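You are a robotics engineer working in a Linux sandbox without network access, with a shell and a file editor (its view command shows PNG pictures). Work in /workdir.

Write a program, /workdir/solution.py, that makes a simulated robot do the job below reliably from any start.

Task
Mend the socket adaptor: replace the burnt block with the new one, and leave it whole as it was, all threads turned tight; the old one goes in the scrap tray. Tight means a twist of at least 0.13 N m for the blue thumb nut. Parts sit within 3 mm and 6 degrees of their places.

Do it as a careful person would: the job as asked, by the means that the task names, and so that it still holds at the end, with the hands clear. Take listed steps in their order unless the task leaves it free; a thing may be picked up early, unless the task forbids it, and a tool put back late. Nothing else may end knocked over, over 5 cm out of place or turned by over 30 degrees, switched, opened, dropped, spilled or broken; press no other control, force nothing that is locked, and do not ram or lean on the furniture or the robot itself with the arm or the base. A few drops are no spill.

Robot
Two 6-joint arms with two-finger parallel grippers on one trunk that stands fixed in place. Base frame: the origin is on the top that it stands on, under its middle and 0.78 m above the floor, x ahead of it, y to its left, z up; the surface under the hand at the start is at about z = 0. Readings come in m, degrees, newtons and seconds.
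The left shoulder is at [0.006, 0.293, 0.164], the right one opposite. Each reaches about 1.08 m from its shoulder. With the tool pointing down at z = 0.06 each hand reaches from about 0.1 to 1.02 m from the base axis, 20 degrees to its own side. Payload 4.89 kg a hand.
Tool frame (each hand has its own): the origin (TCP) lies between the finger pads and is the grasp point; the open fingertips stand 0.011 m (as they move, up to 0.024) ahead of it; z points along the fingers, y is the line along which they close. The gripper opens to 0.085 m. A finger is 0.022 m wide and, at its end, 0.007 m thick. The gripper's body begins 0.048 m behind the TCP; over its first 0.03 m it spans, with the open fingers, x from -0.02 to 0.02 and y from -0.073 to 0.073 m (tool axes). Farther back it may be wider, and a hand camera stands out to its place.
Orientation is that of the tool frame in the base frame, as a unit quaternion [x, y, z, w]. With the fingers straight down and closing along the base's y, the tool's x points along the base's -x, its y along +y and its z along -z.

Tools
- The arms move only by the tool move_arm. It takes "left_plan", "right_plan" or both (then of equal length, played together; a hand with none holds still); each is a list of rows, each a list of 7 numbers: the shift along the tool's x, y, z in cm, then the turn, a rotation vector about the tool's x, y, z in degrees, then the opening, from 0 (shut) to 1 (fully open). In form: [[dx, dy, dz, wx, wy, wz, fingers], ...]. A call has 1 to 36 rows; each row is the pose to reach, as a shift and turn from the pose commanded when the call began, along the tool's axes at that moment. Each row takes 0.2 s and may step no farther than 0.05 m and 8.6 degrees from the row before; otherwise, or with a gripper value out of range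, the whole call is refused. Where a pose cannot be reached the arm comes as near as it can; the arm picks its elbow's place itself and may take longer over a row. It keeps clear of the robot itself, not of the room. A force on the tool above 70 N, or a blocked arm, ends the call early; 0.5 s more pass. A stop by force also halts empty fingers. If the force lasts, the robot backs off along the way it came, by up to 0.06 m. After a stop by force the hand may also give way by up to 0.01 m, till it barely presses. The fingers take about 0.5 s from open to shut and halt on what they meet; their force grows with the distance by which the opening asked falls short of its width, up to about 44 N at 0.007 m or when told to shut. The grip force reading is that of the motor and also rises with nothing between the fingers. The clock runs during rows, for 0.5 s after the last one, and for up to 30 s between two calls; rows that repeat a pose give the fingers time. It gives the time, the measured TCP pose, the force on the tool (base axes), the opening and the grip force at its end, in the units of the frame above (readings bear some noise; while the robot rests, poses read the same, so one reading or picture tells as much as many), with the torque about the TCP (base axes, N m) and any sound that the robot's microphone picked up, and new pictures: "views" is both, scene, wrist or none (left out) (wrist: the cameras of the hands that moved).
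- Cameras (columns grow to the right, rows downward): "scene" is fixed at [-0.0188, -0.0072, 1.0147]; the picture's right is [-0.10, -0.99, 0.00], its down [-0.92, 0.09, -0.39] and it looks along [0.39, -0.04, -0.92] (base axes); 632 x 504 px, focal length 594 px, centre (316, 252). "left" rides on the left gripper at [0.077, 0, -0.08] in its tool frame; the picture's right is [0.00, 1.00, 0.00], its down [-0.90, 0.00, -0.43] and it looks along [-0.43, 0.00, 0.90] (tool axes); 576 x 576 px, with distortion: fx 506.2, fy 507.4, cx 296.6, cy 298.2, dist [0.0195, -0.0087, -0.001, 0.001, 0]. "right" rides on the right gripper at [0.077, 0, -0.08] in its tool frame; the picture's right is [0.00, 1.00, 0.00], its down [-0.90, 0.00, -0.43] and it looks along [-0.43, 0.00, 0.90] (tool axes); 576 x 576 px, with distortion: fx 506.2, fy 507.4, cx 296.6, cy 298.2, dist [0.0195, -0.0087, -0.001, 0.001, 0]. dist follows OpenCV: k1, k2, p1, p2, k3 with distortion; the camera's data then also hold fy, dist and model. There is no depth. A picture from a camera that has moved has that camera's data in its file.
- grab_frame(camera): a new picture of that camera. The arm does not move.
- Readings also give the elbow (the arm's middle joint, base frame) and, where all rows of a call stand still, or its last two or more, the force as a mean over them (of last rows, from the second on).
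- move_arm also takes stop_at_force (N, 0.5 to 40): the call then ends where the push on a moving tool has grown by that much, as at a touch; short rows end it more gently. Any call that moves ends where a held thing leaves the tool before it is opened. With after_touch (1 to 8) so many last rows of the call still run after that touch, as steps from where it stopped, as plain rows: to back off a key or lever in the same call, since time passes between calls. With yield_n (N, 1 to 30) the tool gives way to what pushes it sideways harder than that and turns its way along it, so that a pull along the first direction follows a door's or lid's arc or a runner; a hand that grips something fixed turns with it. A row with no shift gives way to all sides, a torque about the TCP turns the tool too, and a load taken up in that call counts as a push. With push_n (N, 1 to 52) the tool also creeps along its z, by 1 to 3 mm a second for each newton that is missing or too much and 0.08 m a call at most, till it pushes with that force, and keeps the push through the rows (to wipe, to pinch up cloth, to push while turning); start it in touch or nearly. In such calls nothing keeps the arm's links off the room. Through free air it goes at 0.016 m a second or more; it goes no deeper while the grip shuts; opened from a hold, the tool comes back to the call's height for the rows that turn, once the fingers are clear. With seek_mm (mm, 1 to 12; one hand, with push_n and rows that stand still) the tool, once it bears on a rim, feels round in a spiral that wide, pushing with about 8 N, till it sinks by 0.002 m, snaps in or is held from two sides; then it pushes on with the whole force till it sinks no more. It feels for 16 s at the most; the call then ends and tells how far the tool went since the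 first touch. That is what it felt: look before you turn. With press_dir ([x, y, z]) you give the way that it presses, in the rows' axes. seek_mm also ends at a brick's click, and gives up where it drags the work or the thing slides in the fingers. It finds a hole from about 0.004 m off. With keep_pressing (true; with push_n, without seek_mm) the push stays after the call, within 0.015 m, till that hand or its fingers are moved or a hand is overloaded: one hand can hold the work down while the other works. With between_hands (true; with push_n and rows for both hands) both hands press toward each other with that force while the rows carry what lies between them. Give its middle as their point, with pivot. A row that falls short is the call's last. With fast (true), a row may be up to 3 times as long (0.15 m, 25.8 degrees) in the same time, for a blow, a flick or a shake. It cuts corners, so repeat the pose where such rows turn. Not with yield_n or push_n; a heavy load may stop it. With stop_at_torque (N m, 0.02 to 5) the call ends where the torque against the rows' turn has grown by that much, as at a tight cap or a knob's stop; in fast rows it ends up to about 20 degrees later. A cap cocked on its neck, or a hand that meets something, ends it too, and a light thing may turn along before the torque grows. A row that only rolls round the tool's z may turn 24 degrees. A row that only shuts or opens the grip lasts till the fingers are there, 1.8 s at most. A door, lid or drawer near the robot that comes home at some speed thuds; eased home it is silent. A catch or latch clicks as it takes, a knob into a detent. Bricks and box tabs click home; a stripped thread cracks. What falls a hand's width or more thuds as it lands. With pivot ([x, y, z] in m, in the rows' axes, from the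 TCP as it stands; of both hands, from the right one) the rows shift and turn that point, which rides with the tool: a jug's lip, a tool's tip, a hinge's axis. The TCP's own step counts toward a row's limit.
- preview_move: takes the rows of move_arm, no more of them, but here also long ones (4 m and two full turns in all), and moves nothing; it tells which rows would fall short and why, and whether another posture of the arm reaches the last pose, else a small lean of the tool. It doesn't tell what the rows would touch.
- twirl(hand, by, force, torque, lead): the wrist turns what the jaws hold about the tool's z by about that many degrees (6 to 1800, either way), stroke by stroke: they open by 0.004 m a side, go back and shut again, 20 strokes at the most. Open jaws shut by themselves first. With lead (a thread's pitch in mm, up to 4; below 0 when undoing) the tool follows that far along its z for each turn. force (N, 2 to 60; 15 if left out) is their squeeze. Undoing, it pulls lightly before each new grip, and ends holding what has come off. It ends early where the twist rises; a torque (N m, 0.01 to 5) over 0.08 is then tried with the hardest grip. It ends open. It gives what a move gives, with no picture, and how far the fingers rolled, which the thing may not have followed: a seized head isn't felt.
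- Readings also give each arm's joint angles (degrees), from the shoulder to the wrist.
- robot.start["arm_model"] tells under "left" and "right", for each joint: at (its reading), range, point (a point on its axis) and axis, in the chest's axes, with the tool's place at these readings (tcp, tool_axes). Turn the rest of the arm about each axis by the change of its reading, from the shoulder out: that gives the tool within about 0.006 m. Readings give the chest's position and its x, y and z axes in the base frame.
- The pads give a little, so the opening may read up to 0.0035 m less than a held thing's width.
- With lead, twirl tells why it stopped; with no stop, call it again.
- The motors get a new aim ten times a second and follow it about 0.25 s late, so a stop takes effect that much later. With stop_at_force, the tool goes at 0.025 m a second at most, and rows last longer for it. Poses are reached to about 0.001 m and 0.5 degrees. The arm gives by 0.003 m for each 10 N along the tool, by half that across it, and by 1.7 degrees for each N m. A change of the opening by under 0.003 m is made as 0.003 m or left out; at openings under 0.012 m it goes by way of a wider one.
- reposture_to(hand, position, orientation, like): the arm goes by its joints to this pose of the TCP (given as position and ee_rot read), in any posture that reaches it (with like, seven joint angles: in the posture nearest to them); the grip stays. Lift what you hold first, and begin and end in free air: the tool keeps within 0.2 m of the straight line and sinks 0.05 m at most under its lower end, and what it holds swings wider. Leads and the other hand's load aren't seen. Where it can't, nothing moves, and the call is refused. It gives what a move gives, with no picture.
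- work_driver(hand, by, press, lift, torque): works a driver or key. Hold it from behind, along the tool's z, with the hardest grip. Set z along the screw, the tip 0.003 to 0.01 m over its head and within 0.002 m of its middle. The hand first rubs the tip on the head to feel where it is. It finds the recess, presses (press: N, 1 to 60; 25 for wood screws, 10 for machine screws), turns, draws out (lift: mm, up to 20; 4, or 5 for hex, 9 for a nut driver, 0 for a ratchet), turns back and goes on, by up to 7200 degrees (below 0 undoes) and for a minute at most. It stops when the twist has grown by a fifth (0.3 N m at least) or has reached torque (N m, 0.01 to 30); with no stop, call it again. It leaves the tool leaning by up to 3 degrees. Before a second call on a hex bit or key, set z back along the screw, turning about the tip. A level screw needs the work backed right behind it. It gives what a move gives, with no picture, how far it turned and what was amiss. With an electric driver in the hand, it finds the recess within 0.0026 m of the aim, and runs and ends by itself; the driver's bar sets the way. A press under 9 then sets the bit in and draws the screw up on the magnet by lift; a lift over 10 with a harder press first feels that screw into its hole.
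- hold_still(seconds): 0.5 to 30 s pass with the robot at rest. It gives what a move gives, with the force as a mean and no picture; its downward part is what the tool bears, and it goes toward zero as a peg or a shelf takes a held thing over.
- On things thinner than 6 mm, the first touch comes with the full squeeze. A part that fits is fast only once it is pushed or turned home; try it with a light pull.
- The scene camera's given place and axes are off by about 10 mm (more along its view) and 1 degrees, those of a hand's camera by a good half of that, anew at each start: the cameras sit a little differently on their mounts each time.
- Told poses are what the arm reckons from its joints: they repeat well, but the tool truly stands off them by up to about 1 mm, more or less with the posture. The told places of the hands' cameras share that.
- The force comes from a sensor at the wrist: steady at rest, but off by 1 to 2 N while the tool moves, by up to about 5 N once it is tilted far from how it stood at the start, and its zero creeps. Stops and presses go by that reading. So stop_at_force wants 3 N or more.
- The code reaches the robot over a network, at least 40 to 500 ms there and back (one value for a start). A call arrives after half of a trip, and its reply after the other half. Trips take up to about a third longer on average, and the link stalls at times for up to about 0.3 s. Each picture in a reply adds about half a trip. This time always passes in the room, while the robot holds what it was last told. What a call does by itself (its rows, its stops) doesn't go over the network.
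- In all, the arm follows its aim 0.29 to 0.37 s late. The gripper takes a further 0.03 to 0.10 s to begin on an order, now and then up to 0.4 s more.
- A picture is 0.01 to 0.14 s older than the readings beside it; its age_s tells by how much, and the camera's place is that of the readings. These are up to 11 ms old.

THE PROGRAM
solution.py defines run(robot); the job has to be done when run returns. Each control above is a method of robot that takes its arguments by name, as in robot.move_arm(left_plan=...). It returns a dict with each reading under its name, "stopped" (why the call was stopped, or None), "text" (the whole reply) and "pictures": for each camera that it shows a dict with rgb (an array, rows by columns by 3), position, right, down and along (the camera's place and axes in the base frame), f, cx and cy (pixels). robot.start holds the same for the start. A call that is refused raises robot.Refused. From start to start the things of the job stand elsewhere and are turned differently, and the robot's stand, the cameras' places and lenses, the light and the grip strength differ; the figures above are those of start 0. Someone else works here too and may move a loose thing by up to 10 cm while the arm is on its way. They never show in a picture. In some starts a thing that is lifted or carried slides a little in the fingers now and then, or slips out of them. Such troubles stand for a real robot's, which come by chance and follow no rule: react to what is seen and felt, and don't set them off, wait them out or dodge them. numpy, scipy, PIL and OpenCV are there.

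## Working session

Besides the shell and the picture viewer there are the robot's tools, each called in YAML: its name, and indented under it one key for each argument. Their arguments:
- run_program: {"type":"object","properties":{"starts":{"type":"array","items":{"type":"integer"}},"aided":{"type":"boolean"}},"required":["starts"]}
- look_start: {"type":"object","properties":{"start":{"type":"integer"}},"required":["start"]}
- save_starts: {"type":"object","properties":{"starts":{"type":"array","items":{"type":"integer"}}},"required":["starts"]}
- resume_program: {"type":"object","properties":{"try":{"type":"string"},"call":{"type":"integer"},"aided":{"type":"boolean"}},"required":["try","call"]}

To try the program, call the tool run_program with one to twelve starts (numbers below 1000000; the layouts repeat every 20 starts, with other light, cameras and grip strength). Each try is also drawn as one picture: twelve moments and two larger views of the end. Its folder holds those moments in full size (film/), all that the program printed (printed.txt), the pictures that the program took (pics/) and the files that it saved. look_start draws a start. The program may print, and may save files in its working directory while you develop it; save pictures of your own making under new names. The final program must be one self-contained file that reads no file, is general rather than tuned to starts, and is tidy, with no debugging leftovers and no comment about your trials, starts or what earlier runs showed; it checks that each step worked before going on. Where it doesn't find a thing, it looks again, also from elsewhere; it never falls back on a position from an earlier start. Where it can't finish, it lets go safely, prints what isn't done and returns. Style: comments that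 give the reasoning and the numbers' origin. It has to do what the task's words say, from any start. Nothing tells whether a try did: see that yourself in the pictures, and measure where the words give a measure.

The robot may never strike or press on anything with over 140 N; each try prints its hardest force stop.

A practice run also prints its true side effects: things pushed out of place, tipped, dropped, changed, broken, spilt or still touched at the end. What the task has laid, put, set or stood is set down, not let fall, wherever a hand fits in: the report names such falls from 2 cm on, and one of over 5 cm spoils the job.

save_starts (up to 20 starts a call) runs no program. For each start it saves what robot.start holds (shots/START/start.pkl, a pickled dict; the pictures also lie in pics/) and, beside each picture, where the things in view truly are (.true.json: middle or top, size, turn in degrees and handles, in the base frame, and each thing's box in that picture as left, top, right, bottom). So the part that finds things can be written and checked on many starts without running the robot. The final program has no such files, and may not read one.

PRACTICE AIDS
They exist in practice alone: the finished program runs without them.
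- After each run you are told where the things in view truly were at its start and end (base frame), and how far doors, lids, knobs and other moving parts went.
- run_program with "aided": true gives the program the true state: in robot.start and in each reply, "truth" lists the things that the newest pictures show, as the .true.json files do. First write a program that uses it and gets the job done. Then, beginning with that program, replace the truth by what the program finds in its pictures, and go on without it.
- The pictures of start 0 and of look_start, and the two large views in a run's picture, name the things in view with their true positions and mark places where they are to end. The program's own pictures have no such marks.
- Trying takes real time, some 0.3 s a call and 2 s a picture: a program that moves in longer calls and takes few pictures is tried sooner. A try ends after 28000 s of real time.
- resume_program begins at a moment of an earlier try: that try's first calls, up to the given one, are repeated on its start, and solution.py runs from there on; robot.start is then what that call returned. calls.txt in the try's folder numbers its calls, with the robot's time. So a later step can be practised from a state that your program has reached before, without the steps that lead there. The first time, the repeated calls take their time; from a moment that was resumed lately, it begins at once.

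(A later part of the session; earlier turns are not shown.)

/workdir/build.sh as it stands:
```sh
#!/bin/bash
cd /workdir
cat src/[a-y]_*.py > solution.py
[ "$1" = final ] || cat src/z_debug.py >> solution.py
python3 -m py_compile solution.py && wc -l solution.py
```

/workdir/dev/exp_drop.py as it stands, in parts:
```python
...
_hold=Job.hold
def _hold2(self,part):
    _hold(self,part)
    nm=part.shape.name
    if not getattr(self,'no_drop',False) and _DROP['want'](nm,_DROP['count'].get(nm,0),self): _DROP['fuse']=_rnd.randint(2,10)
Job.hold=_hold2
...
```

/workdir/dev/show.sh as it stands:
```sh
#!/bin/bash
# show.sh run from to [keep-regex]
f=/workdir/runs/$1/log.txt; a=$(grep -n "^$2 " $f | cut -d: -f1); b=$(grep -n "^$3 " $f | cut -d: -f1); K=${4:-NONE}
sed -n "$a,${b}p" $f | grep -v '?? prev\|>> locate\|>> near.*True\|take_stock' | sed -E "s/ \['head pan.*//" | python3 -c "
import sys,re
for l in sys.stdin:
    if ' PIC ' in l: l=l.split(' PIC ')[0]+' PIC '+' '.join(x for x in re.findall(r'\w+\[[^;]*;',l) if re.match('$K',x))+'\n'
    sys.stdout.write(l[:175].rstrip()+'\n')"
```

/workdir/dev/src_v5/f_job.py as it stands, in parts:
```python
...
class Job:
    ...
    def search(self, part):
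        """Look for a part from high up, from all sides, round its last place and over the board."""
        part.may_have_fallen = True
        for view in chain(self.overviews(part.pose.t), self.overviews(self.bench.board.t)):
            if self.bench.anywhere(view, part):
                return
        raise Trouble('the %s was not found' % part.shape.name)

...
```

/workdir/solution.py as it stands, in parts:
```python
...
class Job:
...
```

View /workdir/runs/028_start208/film.png

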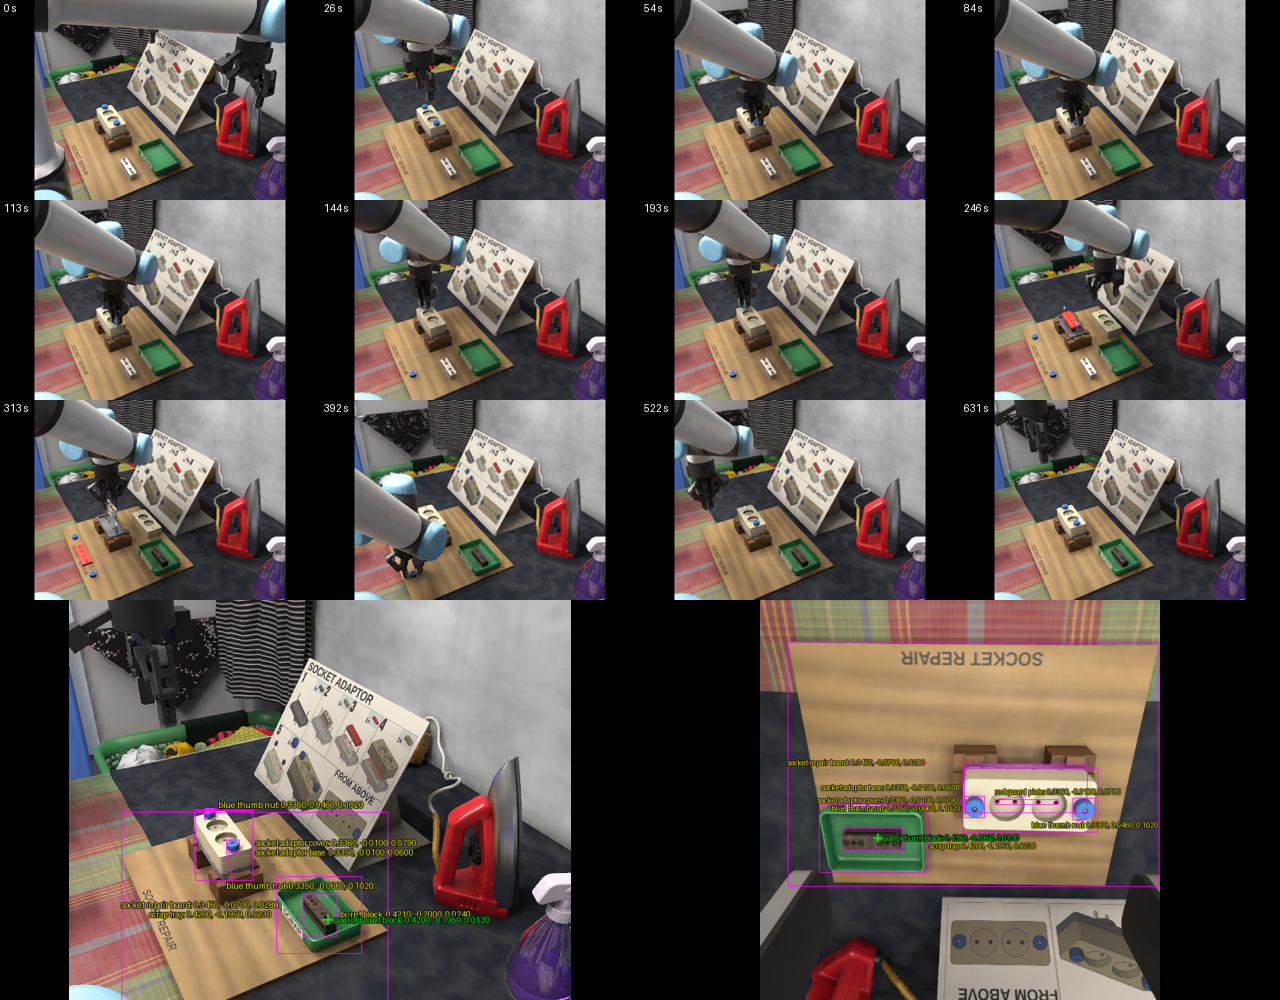

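```bash
cd /workdir && for r in runs/01[89]* runs/02[5678]*; do [ -f $r/log.txt ] && grep -E "STOP .*(held|left the|slip)" $r/log.txt | sed -E "s/ F \[.*STOP//; s/\['head.*//; s/\[[0-9]+\] //" | cut -c1-140 | sed "s#^#${r#runs/} #"; done; grep -l "slipped" runs/0{18,19,25,26,27,28}*/printed.txt | wc -l; ls -d runs/0{18,19,25,26,27,28}* | wc -l; grep -h "slipped" runs/0{14,15,18,19,25,26,27,28}*/printed.txt | sort | uniq -c
```

```text
018_start40 198 450s move 6  [175.4, -10.4, 156.8] y89.8 t0.0 w0.0 row 6 held thing left the tool 
018_start41 130 278s move 5  [215.0, 39.5, 149.2] y89.7 t0.3 w0.0 row 5 held thing left the tool ['heard: thud']
018_start46 184 397s move 6  [215.9, 39.8, 150.6] y89.4 t0.2 w0.0 row 6 held thing left the tool ['heard: thud']
018_start46 224 473s move 2  [215.8, -110.1, 159.7] y89.8 t0.2 w0.0 row 2 held thing left the tool ['heard: thud']
018_start48 160 377s move 6  [313.9, -194.8, 157.4] y-90.0 t0.4 w0.0 row 6 held thing left the tool ['heard: thud']
019_start101 136 272s move 13  [228.4, 22.0, 150.8] y11.8 t0.2 w0.0 row 11 held thing left the tool ['heard: thud']
019_start101 275 559s move 6  [465.9, 59.6, 138.4] y91.1 t0.2 w0.0 row 5 held thing left the tool 
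019_start104 212 461s move 6  [269.7, 91.8, 151.8] y-0.1 t0.2 w0.0 row 6 held thing left the tool ['heard: thud']
019_start104 254 554s move 7  [213.2, -69.3, 150.0] y89.5 t0.3 w0.0 row 7 held thing left the tool 
025_start142 176 401s move 6  [256.8, 150.9, 150.7] y-0.5 t0.3 w0.0 row 6 held thing left the tool 
025_start148 117 246s move 5  [465.5, 11.2, 157.5] y90.5 t0.1 w25.2 row 5 held thing left the tool 
026_start173 328 773s move 6  [312.5, 10.7, 152.9] y0.3 t0.3 w0.0 row 6 held thing left the tool ['heard: thud']
026_start173 359 843s move 6  [261.5, 10.4, 119.2] y0.5 t0.2 w0.0 row 4 held thing left the tool 
026_start173 459 1140s move 22  [272.7, 34.2, 159.4] y79.7 t0.1 w0.0 row 11 held thing left the tool ['heard: thud']
027_start162 269 641s move 6  [395.1, 156.1, 136.6] y-0.5 t0.1 w0.0 row 5 held thing left the tool 
027_start165 172 328s move 6  [344.8, -108.3, 138.3] y89.7 t0.1 w0.0 row 5 held thing left the tool 
027_start173 338 781s move 6  [425.7, 174.7, 156.9] y90.5 t0.0 w4.0 row 6 held thing left the tool ['heard: thud']
028_start206 190 399s move 6  [464.2, 59.6, 157.1] y90.2 t0.2 w30.8 row 6 held thing left the tool 
028_start208 269 506s move 6  [215.7, 40.5, 120.4] y30.3 t0.4 w0.0 row 4 held thing left the tool 
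23
54
      3 The burnt block slipped out of the fingers.
     13 The cover slipped out of the fingers.
     17 The guard plate slipped out of the fingers.
     14 The new block slipped out of the fingers.
     31 The thumb nut slipped out of the fingers.
```

```bash
cd /workdir && sed -i 's/def _hold2(self,part):/def _hold2(self,part,grasp):/; s/    _hold(self,part)$/    _hold(self,part,grasp)/; s/_rnd.randint(2,10)/_rnd.randint(2,FUSE)/' dev/exp_drop.py && ./build.sh && cat dev/exp_drop.py >> solution.py && cat >> solution.py <<'E'
MODES=[{'thumb nut':1,'cover':1,'guard plate':2,'burnt block':1,'new block':1}]
STEPS=12
FUSE=12
_want_late=True
_hold3=Job.hold
def _hold4(self,part,grasp):
    # drop only on the way back to the adaptor (and the burnt block), as the real slips do
    self.no_drop=not(part.pose.t[2]<self.bench.base.t[2] or part is self.bench.burnt) or part.shape is not part.kind
    _hold3(self,part,grasp)
Job.hold=_hold4
E
python3 -m py_compile solution.py
```

```text
1608 solution.py
```

run_program:
  starts: [210,211,212,213,220,224,228,214]
  aided: true

```text
start 210: the program ran to its end; ended at 915 s after 433 calls; force stops 0; side effects: none; picture: runs/029_start210/film.png
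truly, at the start (base frame, m): new block middle [0.315, -0.145, 0.02], turned -90.0 degrees; socket adaptor cover middle [0.335, 0.04, 0.079], turned -90.0 degrees; blue thumb nut middle [0.335, 0.096, 0.102], turned -90.0 degrees; blue thumb nut middle [0.335, -0.016, 0.102], turned -90.0 degrees; scrap tray top [0.42, -0.145, 0.013], turned -90.0 degrees; leaflet middle [0.63, 0.15, 0.133], turned -90.0 degrees; spray head middle [0.624, -0.415, 0.111], turned 152.0 degrees; heat dial middle [0.674, -0.214, 0.101], turned to 0.0 degrees (shut 0.0, open 270.0); spray trigger middle [0.657, -0.433, 0.162], turned to -0.0 degrees (shut 0.0, open 20.0); red iron middle [0.692, -0.171, 0.129], turned 150.0 degrees; scrap tray middle [0.42, -0.145, 0.023], turned -90.0 degrees; iron cord middle [0.855, 0.067, 0.079]; purple spray bottle middle [0.621, -0.414, 0.081], turned 152.0 degrees; socket adaptor base middle [0.335, 0.04, 0.06], turned -90.0 degrees; socket repair board middle [0.345, -0.02, 0.028], turned -90.0 degrees
truly, at the end (base frame, m): red guard plate middle [0.335, 0.04, 0.079], turned -91.0 degrees; socket adaptor cover middle [0.336, 0.04, 0.079], turned -90.0 degrees; blue thumb nut middle [0.336, 0.096, 0.102], turned -160.0 degrees; blue thumb nut middle [0.334, -0.016, 0.102], turned -135.0 degrees; burnt block middle [0.422, -0.142, 0.024], turned -90.0 degrees; scrap tray top [0.42, -0.145, 0.013], turned -90.0 degrees; socket adaptor base middle [0.335, 0.04, 0.06], turned -91.0 degrees; socket repair board middle [0.345, -0.02, 0.028], turned -90.0 degrees; scrap tray middle [0.42, -0.145, 0.023], turned -90.0 degrees
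truly, parts that move: heat dial turns from 0 (shut) to 270 (open) degrees: 0 at the start, 0 to 0 on the way, 0 at the end; spray trigger turns from 0 (shut) to 20 (open) degrees: -0 at the start, -0 to -0 on the way, -0 at the end
mode {'thumb nut': 1, 'cover': 1, 'guard plate': 2, 'burnt block': 1, 'new block': 1}
The guard plate slipped out of the fingers.
DROP guard plate p183 from [np.int64(-40), np.int64(55), 149] -> -85,105,15 y1 t0;
The guard plate slipped out of the fingers.
DROP guard plate p199 from [np.int64(-86), np.int64(105), 149] -> -85,105,15 y2 t0;
The cover slipped out of the fingers.
DROP cover p228 from [np.int64(130), np.int64(-1), 157] -> 130,0,25 y-90 t0;
The thumb nut slipped out of the fingers.
DROP thumb nut p261 from [np.int64(-39), np.int64(-87), 158] -> -120,0,15 y-145 t0; -85,-120,15 y65 t0;
A nut was tightened with 0.27 N m.
A nut was tightened with 0.28 N m.
calls 385 clock 914.0 wall 1593 began 06:34:02

start 211: the program ran to its end; ended at 1146 s after 564 calls; force stops 0; side effects: burnt contacts was dropped, not set down; picture: runs/029_start211/film.png
truly, at the start (base frame, m): new block middle [0.315, -0.145, 0.02], turned -90.0 degrees; socket adaptor cover middle [0.335, 0.04, 0.079], turned -90.0 degrees; blue thumb nut middle [0.335, 0.096, 0.102], turned -90.0 degrees; blue thumb nut middle [0.335, -0.016, 0.102], turned -90.0 degrees; heat dial middle [0.674, -0.214, 0.101], turned to 0.0 degrees (shut 0.0, open 270.0); red iron middle [0.692, -0.171, 0.129], turned 150.0 degrees; spray head middle [0.624, -0.415, 0.111], turned 152.0 degrees; leaflet middle [0.63, 0.15, 0.133], turned -90.0 degrees; spray trigger middle [0.657, -0.433, 0.162], turned to -0.0 degrees (shut 0.0, open 20.0);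 purple spray bottle middle [0.621, -0.414, 0.081], turned 152.0 degrees; scrap tray middle [0.42, -0.145, 0.023], turned -90.0 degrees; socket adaptor base middle [0.335, 0.04, 0.06], turned -90.0 degrees; socket repair board middle [0.345, -0.02, 0.028], turned -90.0 degrees; iron cord middle [0.855, 0.067, 0.079]
truly, at the end (base frame, m): new block middle [0.287, -0.191, 0.02], turned 0.0 degrees; red guard plate middle [0.255, 0.15, 0.013], turned 0.0 degrees; socket adaptor cover middle [0.466, 0.06, 0.026], turned -90.0 degrees; blue thumb nut middle [0.216, 0.04, 0.015], turned -144.0 degrees; blue thumb nut middle [0.216, -0.111, 0.015], turned 36.0 degrees; burnt block middle [0.353, 0.017, 0.07], turned -88.0 degrees; scrap tray top [0.42, -0.145, 0.013], turned -90.0 degrees; socket adaptor base middle [0.336, 0.041, 0.06], turned -90.0 degrees; socket repair board middle [0.345, -0.02, 0.028], turned -90.0 degrees; scrap tray middle [0.42, -0.145, 0.023], turned -90.0 degrees; leaflet middle [0.63, 0.15, 0.133], turned -90.0 degrees
truly, parts that move: heat dial turns from 0 (shut) to 270 (open) degrees: 0 at the start, 0 to 0 on the way, 0 at the end; spray trigger turns from 0 (shut) to 20 (open) degrees: -0 at the start, -0 to -0 on the way, -0 at the end; left brass key turns from -60 (shut) to 60 (open) degrees: -60 at the start, -60 to -60 on the way, -60 at the end; right brass key turns from -60 (shut) to 60 (open) degrees: -60 at the start, -60 to -60 on the way, -60 at the end
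mode {'thumb nut': 1, 'cover': 1, 'guard plate': 2, 'burnt block': 1, 'new block': 1}
The burnt block slipped out of the fingers.
DROP burnt block p150 from [np.int64(68), np.int64(-115), 199] -> 15,-25,70 y-88 t49;
TROUBLE put the burnt block in the tray the burnt block could not be made out from close by
The new block slipped out of the fingers.
DROP new block p206 from [np.int64(-10), np.int64(-92), 156] -> -20,-185,20 y-91 t0;
TROUBLE put in the new block the new block could not be put in its place
calls 497 clock 1145.7 wall 1773 began 06:34:02

start 212: the program ran to its end; ended at 768 s after 468 calls; force stops 0; side effects: none; picture: runs/029_start212/film.png
truly, at the start (base frame, m): new block middle [0.315, -0.145, 0.02], turned -90.0 degrees; socket adaptor cover middle [0.335, 0.04, 0.079], turned -90.0 degrees; blue thumb nut middle [0.335, 0.096, 0.102], turned -90.0 degrees; blue thumb nut middle [0.335, -0.016, 0.102], turned -90.0 degrees; scrap tray top [0.42, -0.145, 0.013], turned -90.0 degrees; spray head middle [0.624, -0.415, 0.111], turned 152.0 degrees; spray trigger middle [0.657, -0.433, 0.162], turned to -0.0 degrees (shut 0.0, open 20.0); heat dial middle [0.674, -0.214, 0.101], turned to 0.0 degrees (shut 0.0, open 270.0); red iron middle [0.692, -0.171, 0.129], turned 150.0 degrees; purple spray bottle middle [0.621, -0.414, 0.081], turned 152.0 degrees; leaflet middle [0.63, 0.15, 0.133], turned -90.0 degrees; scrap tray middle [0.42, -0.145, 0.023], turned -90.0 degrees; folded blue jersey middle [0.405, -0.648, 0.093], turned -91.0 degrees; iron cord middle [0.855, 0.067, 0.079]; iron plug middle [0.935, 0.242, 0.085], turned -81.0 degrees; folded brown cloth middle [0.427, -0.675, 0.119], its own corners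 [[0.293, -0.564, 0.117], [0.295, -0.57, 0.119], [0.299, -0.571, 0.121], [0.306, -0.567, 0.122]], 27% lying open
truly, at the end (base frame, m): red guard plate middle [0.335, 0.04, 0.079], turned -91.0 degrees; socket adaptor cover middle [0.335, 0.04, 0.079], turned -91.0 degrees; blue thumb nut middle [0.336, 0.096, 0.102], turned -18.0 degrees; blue thumb nut middle [0.335, -0.016, 0.102], turned 160.0 degrees; burnt block middle [0.419, -0.144, 0.024], turned -90.0 degrees; scrap tray top [0.42, -0.145, 0.013], turned -90.0 degrees; socket adaptor base middle [0.335, 0.04, 0.06], turned -91.0 degrees; socket repair board middle [0.345, -0.02, 0.028], turned -90.0 degrees; scrap tray middle [0.42, -0.145, 0.023], turned -90.0 degrees
truly, parts that move: spray trigger turns from 0 (shut) to 20 (open) degrees: -0 at the start, -0 to -0 on the way, -0 at the end; heat dial turns from 0 (shut) to 270 (open) degrees: 0 at the start, 0 to 0 on the way, 0 at the end; right brass key turns from -60 (shut) to 60 (open) degrees: -60 at the start, -60 to -60 on the way, -60 at the end
mode {'thumb nut': 1, 'cover': 1, 'guard plate': 2, 'burnt block': 1, 'new block': 1}
The burnt block slipped out of the fingers.
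DROP burnt block p148 from [np.int64(0), np.int64(-2), 156] -> 0,0,65 y-90 t0;
The new block slipped out of the fingers.
DROP new block p185 from [np.int64(-7), np.int64(-61), 157] -> -15,-145,20 y-90 t0;
The guard plate slipped out of the fingers.
DROP guard plate p217 from [np.int64(-34), np.int64(46), 149] -> -75,90,35 y-31 t30;
The guard plate slipped out of the fingers.
DROP guard plate p239 from [np.int64(-42), np.int64(47), 149] -> -80,80,15 y-70 t0;
The thumb nut slipped out of the fingers.
DROP thumb nut p287 from [np.int64(-122), np.int64(-150), 152] -> -120,0,15 y-143 t0; -120,-150,15 y25 t0;
A nut was tightened with 0.24 N m.
A nut was tightened with 0.24 N m.
calls 413 clock 767.9 wall 1393 began 06:34:02

start 213: the program ran to its end; ended at 769 s after 472 calls; force stops 0; side effects: none; picture: runs/029_start213/film.png
truly, at the start (base frame, m): new block middle [0.315, -0.045, 0.02], turned -90.0 degrees; socket adaptor cover middle [0.335, 0.14, 0.079], turned -90.0 degrees; blue thumb nut middle [0.335, 0.196, 0.102], turned -90.0 degrees; blue thumb nut middle [0.335, 0.084, 0.102], turned -90.0 degrees; scrap tray top [0.42, -0.045, 0.013], turned -90.0 degrees; heat dial middle [0.674, -0.114, 0.101], turned to 0.0 degrees (shut 0.0, open 270.0); red iron middle [0.692, -0.071, 0.129], turned 150.0 degrees; spray head middle [0.624, -0.315, 0.111], turned 152.0 degrees; leaflet middle [0.63, 0.25, 0.133], turned -90.0 degrees; scrap tray middle [0.42, -0.045, 0.023], turned -90.0 degrees; purple spray bottle middle [0.621, -0.314, 0.081], turned 152.0 degrees; socket adaptor base middle [0.335, 0.14, 0.06], turned -90.0 degrees; socket repair board middle [0.345, 0.08, 0.028], turned -90.0 degrees; iron cord middle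 [0.855, 0.167, 0.079]
truly, at the end (base frame, m): red guard plate middle [0.335, 0.141, 0.079], turned -91.0 degrees; socket adaptor cover middle [0.336, 0.141, 0.079], turned -91.0 degrees; blue thumb nut middle [0.336, 0.196, 0.102], turned 48.0 degrees; blue thumb nut middle [0.334, 0.084, 0.102], turned 78.0 degrees; burnt block middle [0.42, -0.035, 0.024], turned -90.0 degrees; scrap tray top [0.42, -0.045, 0.013], turned -90.0 degrees; socket adaptor base middle [0.335, 0.14, 0.06], turned -91.0 degrees; socket repair board middle [0.345, 0.08, 0.028], turned -90.0 degrees; scrap tray middle [0.42, -0.045, 0.023], turned -90.0 degrees
truly, parts that move: heat dial turns from 0 (shut) to 270 (open) degrees: 0 at the start, 0 to 0 on the way, 0 at the end; left brass key turns from -60 (shut) to 60 (open) degrees: -60 at the start, -60 to -60 on the way, -60 at the end; right brass key turns from -60 (shut) to 60 (open) degrees: -60 at the start, -60 to -60 on the way, -60 at the end
mode {'thumb nut': 1, 'cover': 1, 'guard plate': 2, 'burnt block': 1, 'new block': 1}
The burnt block slipped out of the fingers.
DROP burnt block p156 from [np.int64(-1), np.int64(0), 156] -> 0,0,65 y-89 t0;
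The new block slipped out of the fingers.
DROP new block p192 from [np.int64(-21), np.int64(-185), 156] -> -20,-185,20 y-90 t0;
The guard plate slipped out of the fingers.
DROP guard plate p221 from [np.int64(-120), np.int64(51), 149] -> -120,50,15 y-90 t0;
The guard plate slipped out of the fingers.
DROP guard plate p235 from [np.int64(-120), np.int64(51), 150] -> -120,55,15 y-91 t0;
The cover slipped out of the fingers.
DROP cover p264 from [np.int64(130), np.int64(-10), 156] -> 130,-10,25 y-90 t0;
A nut was tightened with 0.24 N m.
The thumb nut slipped out of the fingers.
DROP thumb nut p351 from [np.int64(-120), np.int64(-61), 151] -> -120,-60,15 y-119 t0; 0,-55,100 y78 t0;
A nut was tightened with 0.25 N m.
calls 417 clock 769.0 wall 1395 began 06:34:31

start 220: the program ran to its end; ended at 1330 s after 761 calls; force stops 0; side effects: burnt contacts was dropped, not set down; picture: runs/029_start220/film.png
truly, at the start (base frame, m): new block middle [0.265, -0.195, 0.02], turned -90.0 degrees; socket adaptor cover middle [0.285, -0.01, 0.079], turned -90.0 degrees; blue thumb nut middle [0.285, 0.046, 0.102], turned -90.0 degrees; blue thumb nut middle [0.285, -0.066, 0.102], turned -90.0 degrees; scrap tray top [0.37, -0.195, 0.013], turned -90.0 degrees; spray head middle [0.574, -0.465, 0.111], turned 152.0 degrees; spray trigger middle [0.607, -0.483, 0.162], turned to -0.0 degrees (shut 0.0, open 20.0); heat dial middle [0.624, -0.264, 0.101], turned to 0.0 degrees (shut 0.0, open 270.0); red iron middle [0.642, -0.221, 0.129], turned 150.0 degrees; leaflet middle [0.58, 0.1, 0.133], turned -90.0 degrees; purple spray bottle middle [0.571, -0.464, 0.081], turned 152.0 degrees; iron cord middle [0.805, 0.017, 0.079]; socket adaptor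 base middle [0.285, -0.01, 0.06], turned -90.0 degrees; iron plug middle [0.885, 0.192, 0.085], turned -81.0 degrees; hanging socket middle [0.865, 0.194, 0.044], turned -81.0 degrees; socket repair board middle [0.295, -0.07, 0.028], turned -90.0 degrees
truly, at the end (base frame, m): red guard plate middle [0.284, -0.011, 0.079], turned -91.0 degrees; socket adaptor cover middle [0.285, -0.01, 0.079], turned 89.0 degrees; blue thumb nut middle [0.285, 0.045, 0.102], turned -16.0 degrees; blue thumb nut middle [0.284, -0.067, 0.102], turned 171.0 degrees; burnt block middle [0.37, -0.21, 0.024], turned -90.0 degrees; scrap tray top [0.37, -0.203, 0.013], turned -90.0 degrees; socket adaptor base middle [0.285, -0.011, 0.06], turned -90.0 degrees; socket repair board middle [0.295, -0.07, 0.028], turned -90.0 degrees; scrap tray middle [0.37, -0.203, 0.023], turned -90.0 degrees
truly, parts that move: spray trigger turns from 0 (shut) to 20 (open) degrees: -0 at the start, -0 to -0 on the way, -0 at the end; heat dial turns from 0 (shut) to 270 (open) degrees: 0 at the start, 0 to 0 on the way, 0 at the end
mode {'thumb nut': 1, 'cover': 1, 'guard plate': 2, 'burnt block': 1, 'new block': 1}
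The burnt block slipped out of the fingers.
DROP burnt block p150 from [np.int64(84), np.int64(-225), 200] -> 85,-210,25 y-55 t90;
The new block slipped out of the fingers.
DROP new block p192 from [np.int64(-20), np.int64(-184), 157] -> -15,-185,20 y-90 t0;
The guard plate slipped out of the fingers.
DROP guard plate p221 from [np.int64(-109), np.int64(-59), 148] -> -110,-60,15 y-91 t0;
The guard plate slipped out of the fingers.
DROP guard plate p238 from [np.int64(0), np.int64(1), 142] -> 70,-5,15 y-96 t0;
The cover slipped out of the fingers.
DROP cover p349 from [np.int64(0), np.int64(0), 157] -> 95,0,25 y-89 t180;
The thumb nut slipped out of the fingers.
DROP thumb nut p422 from [np.int64(-118), np.int64(-151), 152] -> -120,30,15 y-145 t0; -120,-150,15 y22 t0;
A nut was tightened with 0.24 N m.
A nut was tightened with 0.26 N m.
calls 551 clock 1329.6 wall 2251 began 06:34:31

start 224: the program ran to its end; ended at 790 s after 371 calls; force stops 0; side effects: none; picture: runs/029_start224/film.png
truly, at the start (base frame, m): new block middle [0.315, -0.095, 0.02], turned -90.0 degrees; socket adaptor cover middle [0.335, 0.09, 0.079], turned -90.0 degrees; blue thumb nut middle [0.335, 0.146, 0.102], turned -90.0 degrees; blue thumb nut middle [0.335, 0.034, 0.102], turned -90.0 degrees; scrap tray top [0.42, -0.095, 0.013], turned -90.0 degrees; leaflet middle [0.63, 0.2, 0.133], turned -90.0 degrees; spray head middle [0.624, -0.365, 0.111], turned 152.0 degrees; heat dial middle [0.674, -0.163, 0.101], turned to 0.0 degrees (shut 0.0, open 270.0); red iron middle [0.692, -0.121, 0.129], turned 150.0 degrees; spray trigger middle [0.657, -0.383, 0.162], turned to -0.0 degrees (shut 0.0, open 20.0); socket adaptor base middle [0.335, 0.09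, 0.06], turned -90.0 degrees; purple spray bottle middle [0.621, -0.363, 0.081], turned 152.0 degrees; scrap tray middle [0.42, -0.095, 0.023], turned -90.0 degrees; socket repair board middle [0.345, 0.03, 0.028], turned -90.0 degrees; iron cord middle [0.855, 0.118, 0.079]
truly, at the end (base frame, m): new block middle [0.336, 0.09, 0.064], turned -90.0 degrees; red guard plate middle [0.32, 0.089, 0.075], turned -90.0 degrees; socket adaptor cover middle [0.465, 0.14, 0.026], turned -90.0 degrees; blue thumb nut middle [0.215, 0.048, 0.015], turned -149.0 degrees; blue thumb nut middle [0.216, -0.062, 0.015], turned 36.0 degrees; burnt block middle [0.421, -0.095, 0.024], turned -89.0 degrees; scrap tray top [0.42, -0.095, 0.013], turned -90.0 degrees; socket adaptor base middle [0.335, 0.09, 0.06], turned -90.0 degrees; socket repair board middle [0.345, 0.03, 0.028], turned -90.0 degrees; scrap tray middle [0.42, -0.095, 0.023], turned -90.0 degrees
truly, parts that move: heat dial turns from 0 (shut) to 270 (open) degrees: 0 at the start, 0 to 0 on the way, 0 at the end; spray trigger turns from 0 (shut) to 20 (open) degrees: -0 at the start, -0 to -0 on the way, -0 at the end; left brass key turns from -60 (shut) to 60 (open) degrees: -60 at the start, -60 to -60 on the way, -60 at the end; right brass key turns from -60 (shut) to 60 (open) degrees: -60 at the start, -60 to -60 on the way, -60 at the end
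mode {'thumb nut': 1, 'cover': 1, 'guard plate': 2, 'burnt block': 1, 'new block': 1}
The burnt block slipped out of the fingers.
DROP burnt block p147 from [np.int64(-1), np.int64(1), 158] -> 0,0,65 y-90 t0;
The new block slipped out of the fingers.
DROP new block p184 from [np.int64(-6), np.int64(-62), 157] -> -10,-155,20 y-107 t0;
The guard plate slipped out of the fingers.
DROP guard plate p216 from [np.int64(0), np.int64(-1), 150] -> -80,45,15 y-87 t0;
The guard plate slipped out of the fingers.
DROP guard plate p255 from [np.int64(0), np.int64(-2), 149] -> -15,0,75 y-90 t60;
TROUBLE put back the guard plate the guard plate could not be made out from close by
calls 295 clock 788.9 wall 1238 began 06:34:02

start 228: the program ran to its end; ended at 1007 s after 563 calls; force stops 0; side effects: burnt contacts was dropped, not set down; picture: runs/029_start228/film.png
truly, at the start (base frame, m): new block middle [0.315, -0.195, 0.02], turned -90.0 degrees; socket adaptor cover middle [0.335, -0.01, 0.079], turned -90.0 degrees; blue thumb nut middle [0.335, 0.046, 0.102], turned -90.0 degrees; blue thumb nut middle [0.335, -0.066, 0.102], turned -90.0 degrees; scrap tray top [0.42, -0.195, 0.013], turned -90.0 degrees; spray head middle [0.624, -0.465, 0.111], turned 152.0 degrees; spray nozzle middle [0.668, -0.488, 0.199], turned to 90.0 degrees (shut 0.0, open 90.0); spray trigger middle [0.657, -0.483, 0.162], turned to -0.0 degrees (shut 0.0, open 20.0); leaflet middle [0.63, 0.1, 0.133], turned -90.0 degrees; heat dial middle [0.674, -0.264, 0.101], turned to 0.0 degrees (shut 0.0, open 270.0); red iron middle [0.692, -0.221, 0.129], turned 150.0 degrees; purple spray bottle middle [0.621, -0.464, 0.081], turned 152.0 degrees; socket adaptor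 base middle [0.335, -0.01, 0.06], turned -90.0 degrees; scrap tray middle [0.42, -0.195, 0.023], turned -90.0 degrees; socket repair board middle [0.345, -0.07, 0.028], turned -90.0 degrees
truly, at the end (base frame, m): red guard plate middle [0.335, -0.01, 0.079], turned -90.0 degrees; socket adaptor cover middle [0.335, -0.011, 0.079], turned -90.0 degrees; blue thumb nut middle [0.335, 0.045, 0.102], turned -15.0 degrees; blue thumb nut middle [0.334, -0.066, 0.102], turned 118.0 degrees; burnt block middle [0.42, -0.192, 0.024], turned -90.0 degrees; scrap tray top [0.418, -0.195, 0.013], turned -90.0 degrees; socket adaptor base middle [0.335, -0.01, 0.06], turned -91.0 degrees; socket repair board middle [0.345, -0.07, 0.028], turned -90.0 degrees; scrap tray middle [0.418, -0.195, 0.023], turned -90.0 degrees
truly, parts that move: spray nozzle turns from 0 (shut) to 90 (open) degrees: 90 at the start, 90 to 90 on the way, 90 at the end; spray trigger turns from 0 (shut) to 20 (open) degrees: -0 at the start, -0 to -0 on the way, -0 at the end; heat dial turns from 0 (shut) to 270 (open) degrees: 0 at the start, 0 to 0 on the way, 0 at the end
mode {'thumb nut': 1, 'cover': 1, 'guard plate': 2, 'burnt block': 1, 'new block': 1}
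The cover slipped out of the fingers.
The cover slipped out of the fingers.
DROP cover p133 from [np.int64(130), np.int64(11), 156] -> 130,10,25 y-90 t0;
The burnt block slipped out of the fingers.
DROP burnt block p173 from [np.int64(85), np.int64(-146), 200] -> 65,-180,25 y-81 t90;
The new block slipped out of the fingers.
DROP new block p223 from [np.int64(0), np.int64(0), 157] -> -40,-170,20 y58 t90;
The guard plate slipped out of the fingers.
DROP guard plate p285 from [np.int64(-29), np.int64(-12), 150] -> -115,-50,15 y-89 t0;
The guard plate slipped out of the fingers.
DROP guard plate p304 from [np.int64(-117), np.int64(-50), 150] -> -115,-50,15 y-88 t0;
The thumb nut slipped out of the fingers.
DROP thumb nut p352 from [np.int64(-65), np.int64(-108), 159] -> -120,50,15 y-143 t0; -110,-225,15 y80 t0;
A nut was tightened with 0.25 N m.
A nut was tightened with 0.23 N m.
calls 473 clock 1006.8 wall 1670 began 06:34:31

start 214: the program ran to its end; ended at 1269 s after 710 calls; force stops 1, the hardest at 70 N; side effects: none; picture: runs/029_start214/film.png
truly, at the start (base frame, m): new block middle [0.315, -0.145, 0.02], turned -90.0 degrees; socket adaptor cover middle [0.335, 0.04, 0.079], turned -90.0 degrees; blue thumb nut middle [0.335, 0.096, 0.102], turned -90.0 degrees; blue thumb nut middle [0.335, -0.016, 0.102], turned -90.0 degrees; scrap tray top [0.42, -0.145, 0.013], turned -90.0 degrees; heat dial middle [0.674, -0.214, 0.101], turned to 0.0 degrees (shut 0.0, open 270.0); red iron middle [0.692, -0.171, 0.129], turned 150.0 degrees; spray head middle [0.624, -0.415, 0.111], turned 152.0 degrees; spray trigger middle [0.657, -0.433, 0.162], turned to -0.0 degrees (shut 0.0, open 20.0); purple spray bottle middle [0.621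, -0.414, 0.081], turned 152.0 degrees; leaflet middle [0.63, 0.15, 0.133], turned -90.0 degrees; scrap tray middle [0.42, -0.145, 0.023], turned -90.0 degrees; socket adaptor base middle [0.335, 0.04, 0.06], turned -90.0 degrees; iron cord middle [0.855, 0.067, 0.079]
truly, at the end (base frame, m): red guard plate middle [0.335, 0.04, 0.079], turned -90.0 degrees; socket adaptor cover middle [0.335, 0.04, 0.079], turned -90.0 degrees; blue thumb nut middle [0.172, 0.047, 0.006], turned -135.0 degrees; blue thumb nut middle [0.334, -0.016, 0.102], turned 91.0 degrees; burnt block middle [0.42, -0.15, 0.024], turned -91.0 degrees; scrap tray top [0.42, -0.145, 0.013], turned -90.0 degrees; socket adaptor base middle [0.335, 0.04, 0.06], turned -91.0 degrees; socket repair board middle [0.345, -0.02, 0.028], turned -90.0 degrees; scrap tray middle [0.42, -0.145, 0.023], turned -90.0 degrees
truly, parts that move: heat dial turns from 0 (shut) to 270 (open) degrees: 0 at the start, 0 to 0 on the way, 0 at the end; spray trigger turns from 0 (shut) to 20 (open) degrees: -0 at the start, -0 to -0 on the way, -0 at the end; left brass key turns from -60 (shut) to 60 (open) degrees: -60 at the start, -60 to -60 on the way, -60 at the end; right brass key turns from -60 (shut) to 60 (open) degrees: -60 at the start, -60 to -60 on the way, -60 at the end
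mode {'thumb nut': 1, 'cover': 1, 'guard plate': 2, 'burnt block': 1, 'new block': 1}
The burnt block slipped out of the fingers.
DROP burnt block p148 from [np.int64(-1), np.int64(0), 157] -> 0,0,65 y-89 t0;
The new block slipped out of the fingers.
DROP new block p185 from [np.int64(0), np.int64(1), 156] -> -125,15,20 y-102 t90;
The guard plate slipped out of the fingers.
DROP guard plate p273 from [np.int64(-53), np.int64(73), 150] -> -75,100,15 y-6 t0;
The guard plate slipped out of the fingers.
DROP guard plate p290 from [np.int64(-34), np.int64(47), 149] -> -75,90,35 y-34 t30;
The cover slipped out of the fingers.
DROP cover p346 from [np.int64(0), np.int64(-1), 148] -> 0,0,80 y-90 t0;
A nut was tightened with 0.27 N m.
TROUBLE put on and tighten the second nut the thumb nut could not be taken
calls 573 clock 1268.7 wall 1901 began 06:34:31
```

```bash
cd /workdir && grep -n "STOP" runs/029_start214/log.txt | grep -v "touch\|torque\|twist" | cut -c1-260; grep -nE "^(41[0-9]|42[0-9]|43[0-9]|44[0-9]) " runs/029_start214/log.txt | head -3 | cut -c1-120; grep -n ">> tighten" runs/029_start214/log.txt
```

```text
383:202 441s [750] move 27 {'stop_at_force': 3.0} [291.9, -153.7, 39.1] y45.6 t0.1 w22.1 F [0.2, 0.1, 0.1] Mz 0.0 j7 -19.0 STOP row 27 force on the tool passed its limit at 70 N (the readings are from after the stop) ['stops so far: 1, the hardest at 70 N']
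778:410 907s [1489] move 36 {'stop_at_torque': 0.1} [335.2, -16.1, 122.6] y-178.7 t0.1 w17.6 F [0.3, 0.7, 0.8] Mz -0.08 
779:411 908s [1491] move 1  [335.1, -16.1, 122.6] y-178.7 t0.1 w28.8 F [0.0, 0.7, 0.3] Mz -0.02 j7 -141.3  ['stops so fa
780:412 909s [1492] move 2  [335.1, -16.1, 122.6] y-178.7 t0.1 w28.8 F [-0.3, 0.4, 0.4] Mz -0.03 j7 -141.3  ['stops so f
787:   >> tighten <NUT [335.0, -15.7, 108.5] y-0.0 t0.0> -> True  
```

```bash
cd /workdir && dev/show.sh 029_start214 186 206 'newblo' | cut -c1-170; echo ......; sed -n 788,850p runs/029_start214/log.txt | grep -v '?? prev\|>> near.*True' | sed -E "s/ \['(head pan|stops so).*//" | python3 -c "
import sys,re
for l in sys.stdin:
    if ' PIC ' in l: l=l.split(' PIC ')[0]+' PIC '+' '.join(x for x in re.findall(r'\w+\[[^;]*;',l) if 'nut' in x[:7])+'\n'
    sys.stdout.write(l[:160].rstrip()+'\n')"
```

```text
186 377s [638] move 8  [334.7, 39.2, 148.4] y90.3 t0.3 w33.6 F [0.2, 0.1, 0.4] Mz -0.01 j7 -45.8
187 PIC newblo[210, 55, 20] y-102 t90;
   >> find NEW -> []
   >> find NEW_BACK -> []
   >> find NEW_SIDE -> []
   >> near <NEW [334.7, 39.8, 31.0] y90.0 t0.0> -> False
   >> find NEW -> []
   >> find NEW_BACK -> []
   >> find NEW_SIDE -> []
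   >> find NEW -> []  (6.6s)
   >> find NEW_BACK -> []  (6.4s)
   >> find NEW_SIDE -> []  (6.6s)
   >> anywhere <NEW [334.7, 39.8, 31.0] y90.0 t0.0> -> False  (21.6s)
188 403s [685] move 10  [334.7, 39.6, 359.7] y90.3 t0.3 w33.6 F [-0.1, 0.2, 0.3] Mz -0.02 j7 -45.8
189 406s [688] move 13  [234.9, 39.8, 359.9] y-0.1 t0.2 w85.3 F [0.3, 0.6, 0.2] Mz -0.01 j7 53.4
190 PIC newblo[210, 55, 20] y-102 t90;
   >> find NEW -> []
   >> find NEW_BACK -> []
   >> find NEW_SIDE -> [[209.7, 55.3, 30.0] y78.3 t1.9 s0.97 v1.00]
   >> anywhere <NEW_SIDE [209.7, 55.2, 29.3] y78.5 t0.0> -> True  (3.0s)
   >> search <NEW_SIDE [209.7, 55.2, 29.3] y78.5 t0.0> -> None
   >> plan_grip <NEW_SIDE [209.7, 55.2, 29.3] y78.5 t0.0> -> Grip [214.1, 77.0, 38.9] y78.5 t0.0 op34 room12.1
191 412s [698] move 11  [213.8, 76.8, 148.2] y78.2 t0.3 w34.4 F [-0.2, 0.5, 0.5] Mz -0.01 j7 -20.3
192 PIC newblo[210, 55, 20] y-102 t90;
   >> find NEW_SIDE -> [[209.9, 55.4, 30.1] y78.5 t1.1 s0.99 v1.00]
   >> find NEW -> []
   >> find NEW_BACK -> []
193 414s [701] move 1  [213.8, 76.8, 148.1] y58.2 t0.3 w34.4 F [0.0, 0.7, 0.6] Mz 0.0 j7 -0.1
   >> plan_turn <NEW_SIDE [209.9, 55.5, 29.3] y78.6 t0.0> -> None
   >> plan_grip <NEW_SIDE [209.9, 55.5, 29.3] y78.6 t0.0> -> Grip [214.3, 77.3, 38.8] y78.6 t0.0 op34 room12.4
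194 416s [703] move 4  [214.8, 77.5, 149.0] y78.8 t0.3 w34.4 F [-0.1, 0.3, 0.4] Mz -0.02 j7 -20.9
195 421s [708] move 22 {'stop_at_force': 4.0} [214.8, 77.3, 38.9] y78.7 t0.3 w34.4 F [0.0, 0.1, 0.6] Mz 0.0 j7 -20.8
196 PIC newblo[210, 55, 20] y-102 t90;
   >> find NEW_SIDE -> [[209.7, 54.9, 31.0] y78.6 t0.8 s0.93 v1.00]
   >> find NEW -> []
   >> find NEW_BACK -> []
197 424s [713] move 1  [214.8, 77.2, 39.2] y78.7 t0.3 w22.1 F [-0.1, 0.3, 1.2] Mz -0.02 j7 -21.0
   >> hold <NEW_SIDE [209.7, 54.9, 30.6] y78.7 t0.0> -> None grasp [22.8, 0.0, 8.6] y-0.0 t0.0
198 426s [718] move 6  [214.3, 77.0, 155.5] y78.7 t0.4 w22.1 F [0.2, 0.6, -0.4] Mz -0.04 j7 -21.0
   >> take <NEW_SIDE [209.7, 54.9, 30.6] y78.7 t0.0> -> True
199 427s [719] move 1  [214.3, 77.2, 155.3] y57.6 t0.1 w22.1 F [-0.1, 0.5, -0.1] Mz -0.03 j7 0.2
   >> plan_turn <NEW_SIDE [209.7, 54.9, 30.6] y78.7 t0.0> -> Quarter [270.5, -165.5, 27.6] y135.3 t55.0 [280.8, -175.6, 26.8] y135.3 t35.0
   >> free_place <NEW_SIDE [209.7, 54.9, 30.6] y78.7 t0.0> -> [275.4, -170.3, 31.0] y45.3 t0.0  (1.7s)
200 434s [738] move 8  [291.9, -153.9, 155.4] y45.6 t0.1 w22.1 F [0.2, 0.7, -0.2] Mz -0.01 j7 -19.0
201 PIC newblo[276, -170, 136] y-135 t90;
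   >> find NEW_SIDE -> [[275.9, -170.4, 146.3] y45.4 t0.2 s0.86 v1.00]
   >> check_grasp  -> True grasp [22.9, -0.1, 9.2] y0.3 t0.1
202 441s [750] move 27 {'stop_at_force': 3.0} [291.9, -153.7, 39.1] y45.6 t0.1 w22.1 F [0.2, 0.1, 0.1] Mz 0.0 j7 -19.0 STOP row 27 force on the tool passed its limit at 7
203 442s [752] move 1  [291.9, -153.7, 39.1] y45.6 t0.1 w34.0 F [0.0, 0.0, 0.7] Mz -0.02 j7 -19.0  ['stops so far: 1, the hardest at 70 N']
204 444s [754] move 6  [291.4, -154.2, 148.5] y45.6 t0.1 w34.0 F [0.0, 0.5, 0.2] Mz -0.02 j7 -19.0  ['stops so far: 1, the hardest at 70 N']
   >> set_down  -> True
   >> plan_grip <NEW_SIDE [276.0, -170.1, 31.0] y45.4 t0.0> -> Grip [276.0, -170.1, 40.5] y45.4 t0.0 op34 room29.8
205 445s [756] move 2  [276.3, -169.6, 148.7] y45.0 t0.2 w34.0 F [0.5, 0.7, 0.3] Mz 0.0 j7 -20.0  ['stops so far: 1, the hardest at 70 N']
206 PIC newblo[276, -170, 20] y-135 t90;
......
419 918s [1516] move 1  [334.3, -15.7, 122.5] y157.2 t0.2 w28.3 F [-0.1, 0.4, 0.7] Mz -0.03 j7 -117.3
   >> run_down <NUT [335.0, -15.7, 108.5] y-0.0 t0.0> -> True
   >> plan_grip <NUT [215.4, 39.6, 21.0] y0.5 t0.0> -> Grip [215.4, 39.6, 34.9] y120.5 t0.0 op31 room10.9
420 920s [1518] move 3  [334.6, -15.2, 148.5] y157.2 t0.2 w28.3 F [0.0, 0.4, 0.1] Mz -0.05 j7 -117.3
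421 922s [1520] move 6  [214.7, 40.0, 148.7] y120.3 t0.4 w31.5 F [0.4, 0.4, 0.5] Mz -0.04 j7 -64.7
422 PIC thunut[172, 47, 6] y-135 t0; thunut[334, -16, 102] y91 t0;
   >> find NUT -> []
   >> near <NUT [215.4, 39.6, 21.0] y0.5 t0.0> -> False
   >> find NUT -> [[174.6, 43.8, 21.0] y0.0 t0.0 s1.00 v1.00]
   >> anywhere <NUT [174.6, 43.8, 21.0] y0.0 t0.0> -> True
   >> plan_grip <NUT [174.6, 43.8, 21.0] y0.0 t0.0> -> Grip [174.6, 43.8, 34.9] y120.0 t0.0 op31 room40.0
423 924s [1523] move 3  [174.5, 43.9, 148.8] y120.4 t0.2 w31.5 F [0.1, 0.4, 0.4] Mz -0.06 j7 -60.3
424 PIC thunut[172, 47, 6] y-135 t0; thunut[334, -16, 102] y91 t0;
   >> find NUT -> [[172.8, 43.9, 21.0] y0.0 t0.0 s1.00 v1.00]
425 926s [1525] move 4  [174.3, 43.8, 148.6] y30.0 t0.2 w31.5 F [-0.1, 0.1, 0.2] Mz -0.03 j7 30.0
426 PIC thunut[172, 47, 6] y-135 t0; thunut[334, -16, 102] y91 t0;
   >> find NUT -> [[169.3, 45.0, 21.0] y0.0 t0.0 s0.98 v1.00]
   >> range_nut <NUT [171.5, 46.3, 13.1] y0.0 t0.0> -> True [171.5, 46.3, 13.1] y0.0 t0.0
   >> locate <NUT [171.5, 46.3, 13.1] y0.0 t0.0> -> None
   >> plan_grip <NUT [171.5, 46.3, 13.1] y0.0 t0.0> -> Grip [171.5, 46.3, 27.0] y30.0 t0.0 op31 room51.3
427 927s [1528] move 2  [171.6, 45.9, 148.7] y30.3 t0.2 w31.5 F [0.1, 0.0, 0.1] Mz -0.05 j7 30.2
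428 933s [1534] move 25 {'stop_at_force': 4.0} [171.1, 46.5, 32.1] y30.3 t0.2 w31.5 F [-0.3, 0.2, 1.3] Mz 0.01 j7 30.3 STOP row 25 touch
429 937s [1539] move 15  [172.5, 45.7, 359.8] y30.3 t0.2 w31.5 F [-0.3, 0.4, 0.1] Mz -0.05 j7 30.1
430 939s [1541] move 5  [245.7, -21.4, 359.9] y-0.3 t0.2 w85.3 F [-0.4, 0.2, 0.5] Mz -0.04 j7 47.6
431 PIC thunut[172, 47, 6] y-135 t0; thunut[334, -16, 102] y91 t0;
   >> find BURNT -> [[419.9, -149.1, 35.4] y90.1 t1.9 s0.99 v1.00, [419.2, -159.6, 36.2] y89.9 t1.8 s0.73 v1.00]
   >> find TRAY -> [[417.9, -144.2, 37.0] y89.1 t0.0 s0.73 v1.00]
   >> find NUT -> [[171.5, 46.4, 13.1] y0.0 t0.0 s0.93 v1.00]
   >> take_stock  -> None
   >> take_stock  -> None
   >> take <NUT [171.5, 46.4, 13.1] y0.0 t0.0> -> False
   >> plan_grip <NUT [171.5, 46.4, 13.1] y0.0 t0.0> -> Grip [171.5, 46.4, 27.0] y-15.0 t0.0 op31 room64.7
432 942s [1545] move 8  [171.0, 46.4, 149.0] y-15.1 t0.3 w31.3 F [-0.2, 0.3, 0.7] Mz 0.01 j7 75.3
433 PIC thunut[172, 47, 6] y-135 t0; thunut[334, -16, 102] y91 t0;
   >> find NUT -> [[171.2, 46.9, 13.1] y0.0 t0.0 s0.70 v1.00]
434 944s [1547] move 4  [171.5, 46.6, 149.0] y75.0 t0.2 w31.3 F [-0.2, 0.4, 0.3] Mz -0.05 j7 -14.8
435 PIC thunut[172, 47, 6] y-135 t0; thunut[334, -16, 102] y91 t0;
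   >> find NUT -> [[171.4, 46.4, 13.1] y0.0 t0.0 s0.94 v1.00]
   >> range_nut <NUT [171.6, 46.8, 12.0] y0.0 t0.0> -> True [171.6, 46.8, 12.0] y0.0 t0.0
   >> locate <NUT [171.6, 46.8, 12.0] y0.0 t0.0> -> None
   >> plan_grip <NUT [171.6, 46.8, 12.0] y0.0 t0.0> -> Grip [171.6, 46.8, 25.9] y75.0 t0.0 op31 room44.9
436 945s [1549] move 2  [171.5, 46.6, 149.0] y74.8 t0.2 w31.3 F [-0.2, 0.4, 0.3] Mz -0.04 j7 -14.5
437 951s [1556] move 25 {'stop_at_force': 4.0} [171.4, 46.8, 32.2] y74.8 t0.2 w31.3 F [-0.2, 0.4, 1.7] Mz -0.01 j7 -14.5 STOP row 25 touch
438 955s [1561] move 15  [171.4, 46.2, 360.0] y74.8 t0.2 w31.3 F [0.1, 0.5, 0.3] Mz -0.03 j7 -14.5
439 958s [1564] move 11  [244.3, -20.1, 360.2] y-0.0 t0.0 w85.3 F [-0.5, 0.2, 0.4] Mz -0.02 j7 47.5
440 PIC thunut[172, 47, 6] y-135 t0; thunut[334, -16, 102] y91 t0;
   >> find BURNT -> [[420.5, -149.7, 34.5] y89.7 t0.8 s0.99 v1.00, [419.1, -159.1, 36.4] y88.5 t1.7 s0.68 v1.00]
   >> find TRAY -> [[416.9, -144.6, 37.0] y90.0 t0.0 s0.81 v1.00]
   >> find NUT -> [[171.4, 46.4, 12.0] y-0.0 t0.0 s0.89 v1.00]
   >> take_stock  -> None
   >> take_stock  -> None
   >> take <NUT [171.4, 46.4, 12.0] y-0.0 t0.0> -> False
   >> plan_grip <NUT [171.4, 46.4, 12.0] y-0.0 t0.0> -> Grip [171.4, 46.4, 25.9] y-15.0 t0.0 op31 room64.8
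```

```bash
cd /workdir && grep -H "passed its limit" runs/*/log.txt | sed -E "s/\(the readings.*//; s#runs/##; s#/log.txt##" | cut -c1-230; ls runs/*/log.txt | wc -l; grep -n "^202 \|^20[1-3]" runs/029_start214/calls.txt | head -3 | cut -c1-200; grep -c "stop_at_force" runs/02[5-9]*/log.txt | awk -F: '{s+=$2} END {print s, "feel calls in runs 025-029"}'
```

```text
020_start121:174 258s [647] move 1  [326.4, 43.5, 123.0] y-0.3 t0.3 w0.0 F [0.3, 0.3, -0.4] Mz 0.0 j7 45.9 STOP row 1 force on the tool passed its limit at 70 N 
029_start214:202 441s [750] move 27 {'stop_at_force': 3.0} [291.9, -153.7, 39.1] y45.6 t0.1 w22.1 F [0.2, 0.1, 0.1] Mz 0.0 j7 -19.0 STOP row 27 force on the tool passed its limit at 70 N 
87
201:201 356.6 s grab_frame
202:202 358.0 s move_arm
203:203 359.9 s move_arm
1217 feel calls in runs 025-029
```

```bash
cd /workdir && grep -h "stop_at_force': 3.0" runs/028*/log.txt | grep STOP | python3 -c "
import sys,re,ast,numpy as np
F=[ast.literal_eval(re.search(r' F (\[[^]]*\])',l).group(1))[2] for l in sys.stdin]
print(len(F),np.percentile(F,[0,5,50,95,100]))"; grep "^202 " runs/029_start214/log.txt; grep -A1 "^201 PIC" runs/029_start214/log.txt | head -1 | cut -c1-420
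```

```text
60 [-0.4    0.095  1.2    2.05   3.5  ]
202 441s [750] move 27 {'stop_at_force': 3.0} [291.9, -153.7, 39.1] y45.6 t0.1 w22.1 F [0.2, 0.1, 0.1] Mz 0.0 j7 -19.0 STOP row 27 force on the tool passed its limit at 70 N (the readings are from after the stop) ['stops so far: 1, the hardest at 70 N']
201 PIC newblo[276, -170, 136] y-135 t90; adacov[466, 50, 26] y-90 t0; thunut[172, 47, 6] y-135 t0; thunut[216, -110, 15] y37 t0; burblo[420, -150, 24] y-91 t0; scrtra[420, -145, 23] y-90 t0; adabas[335, 40, 60] y-90 t0;
```

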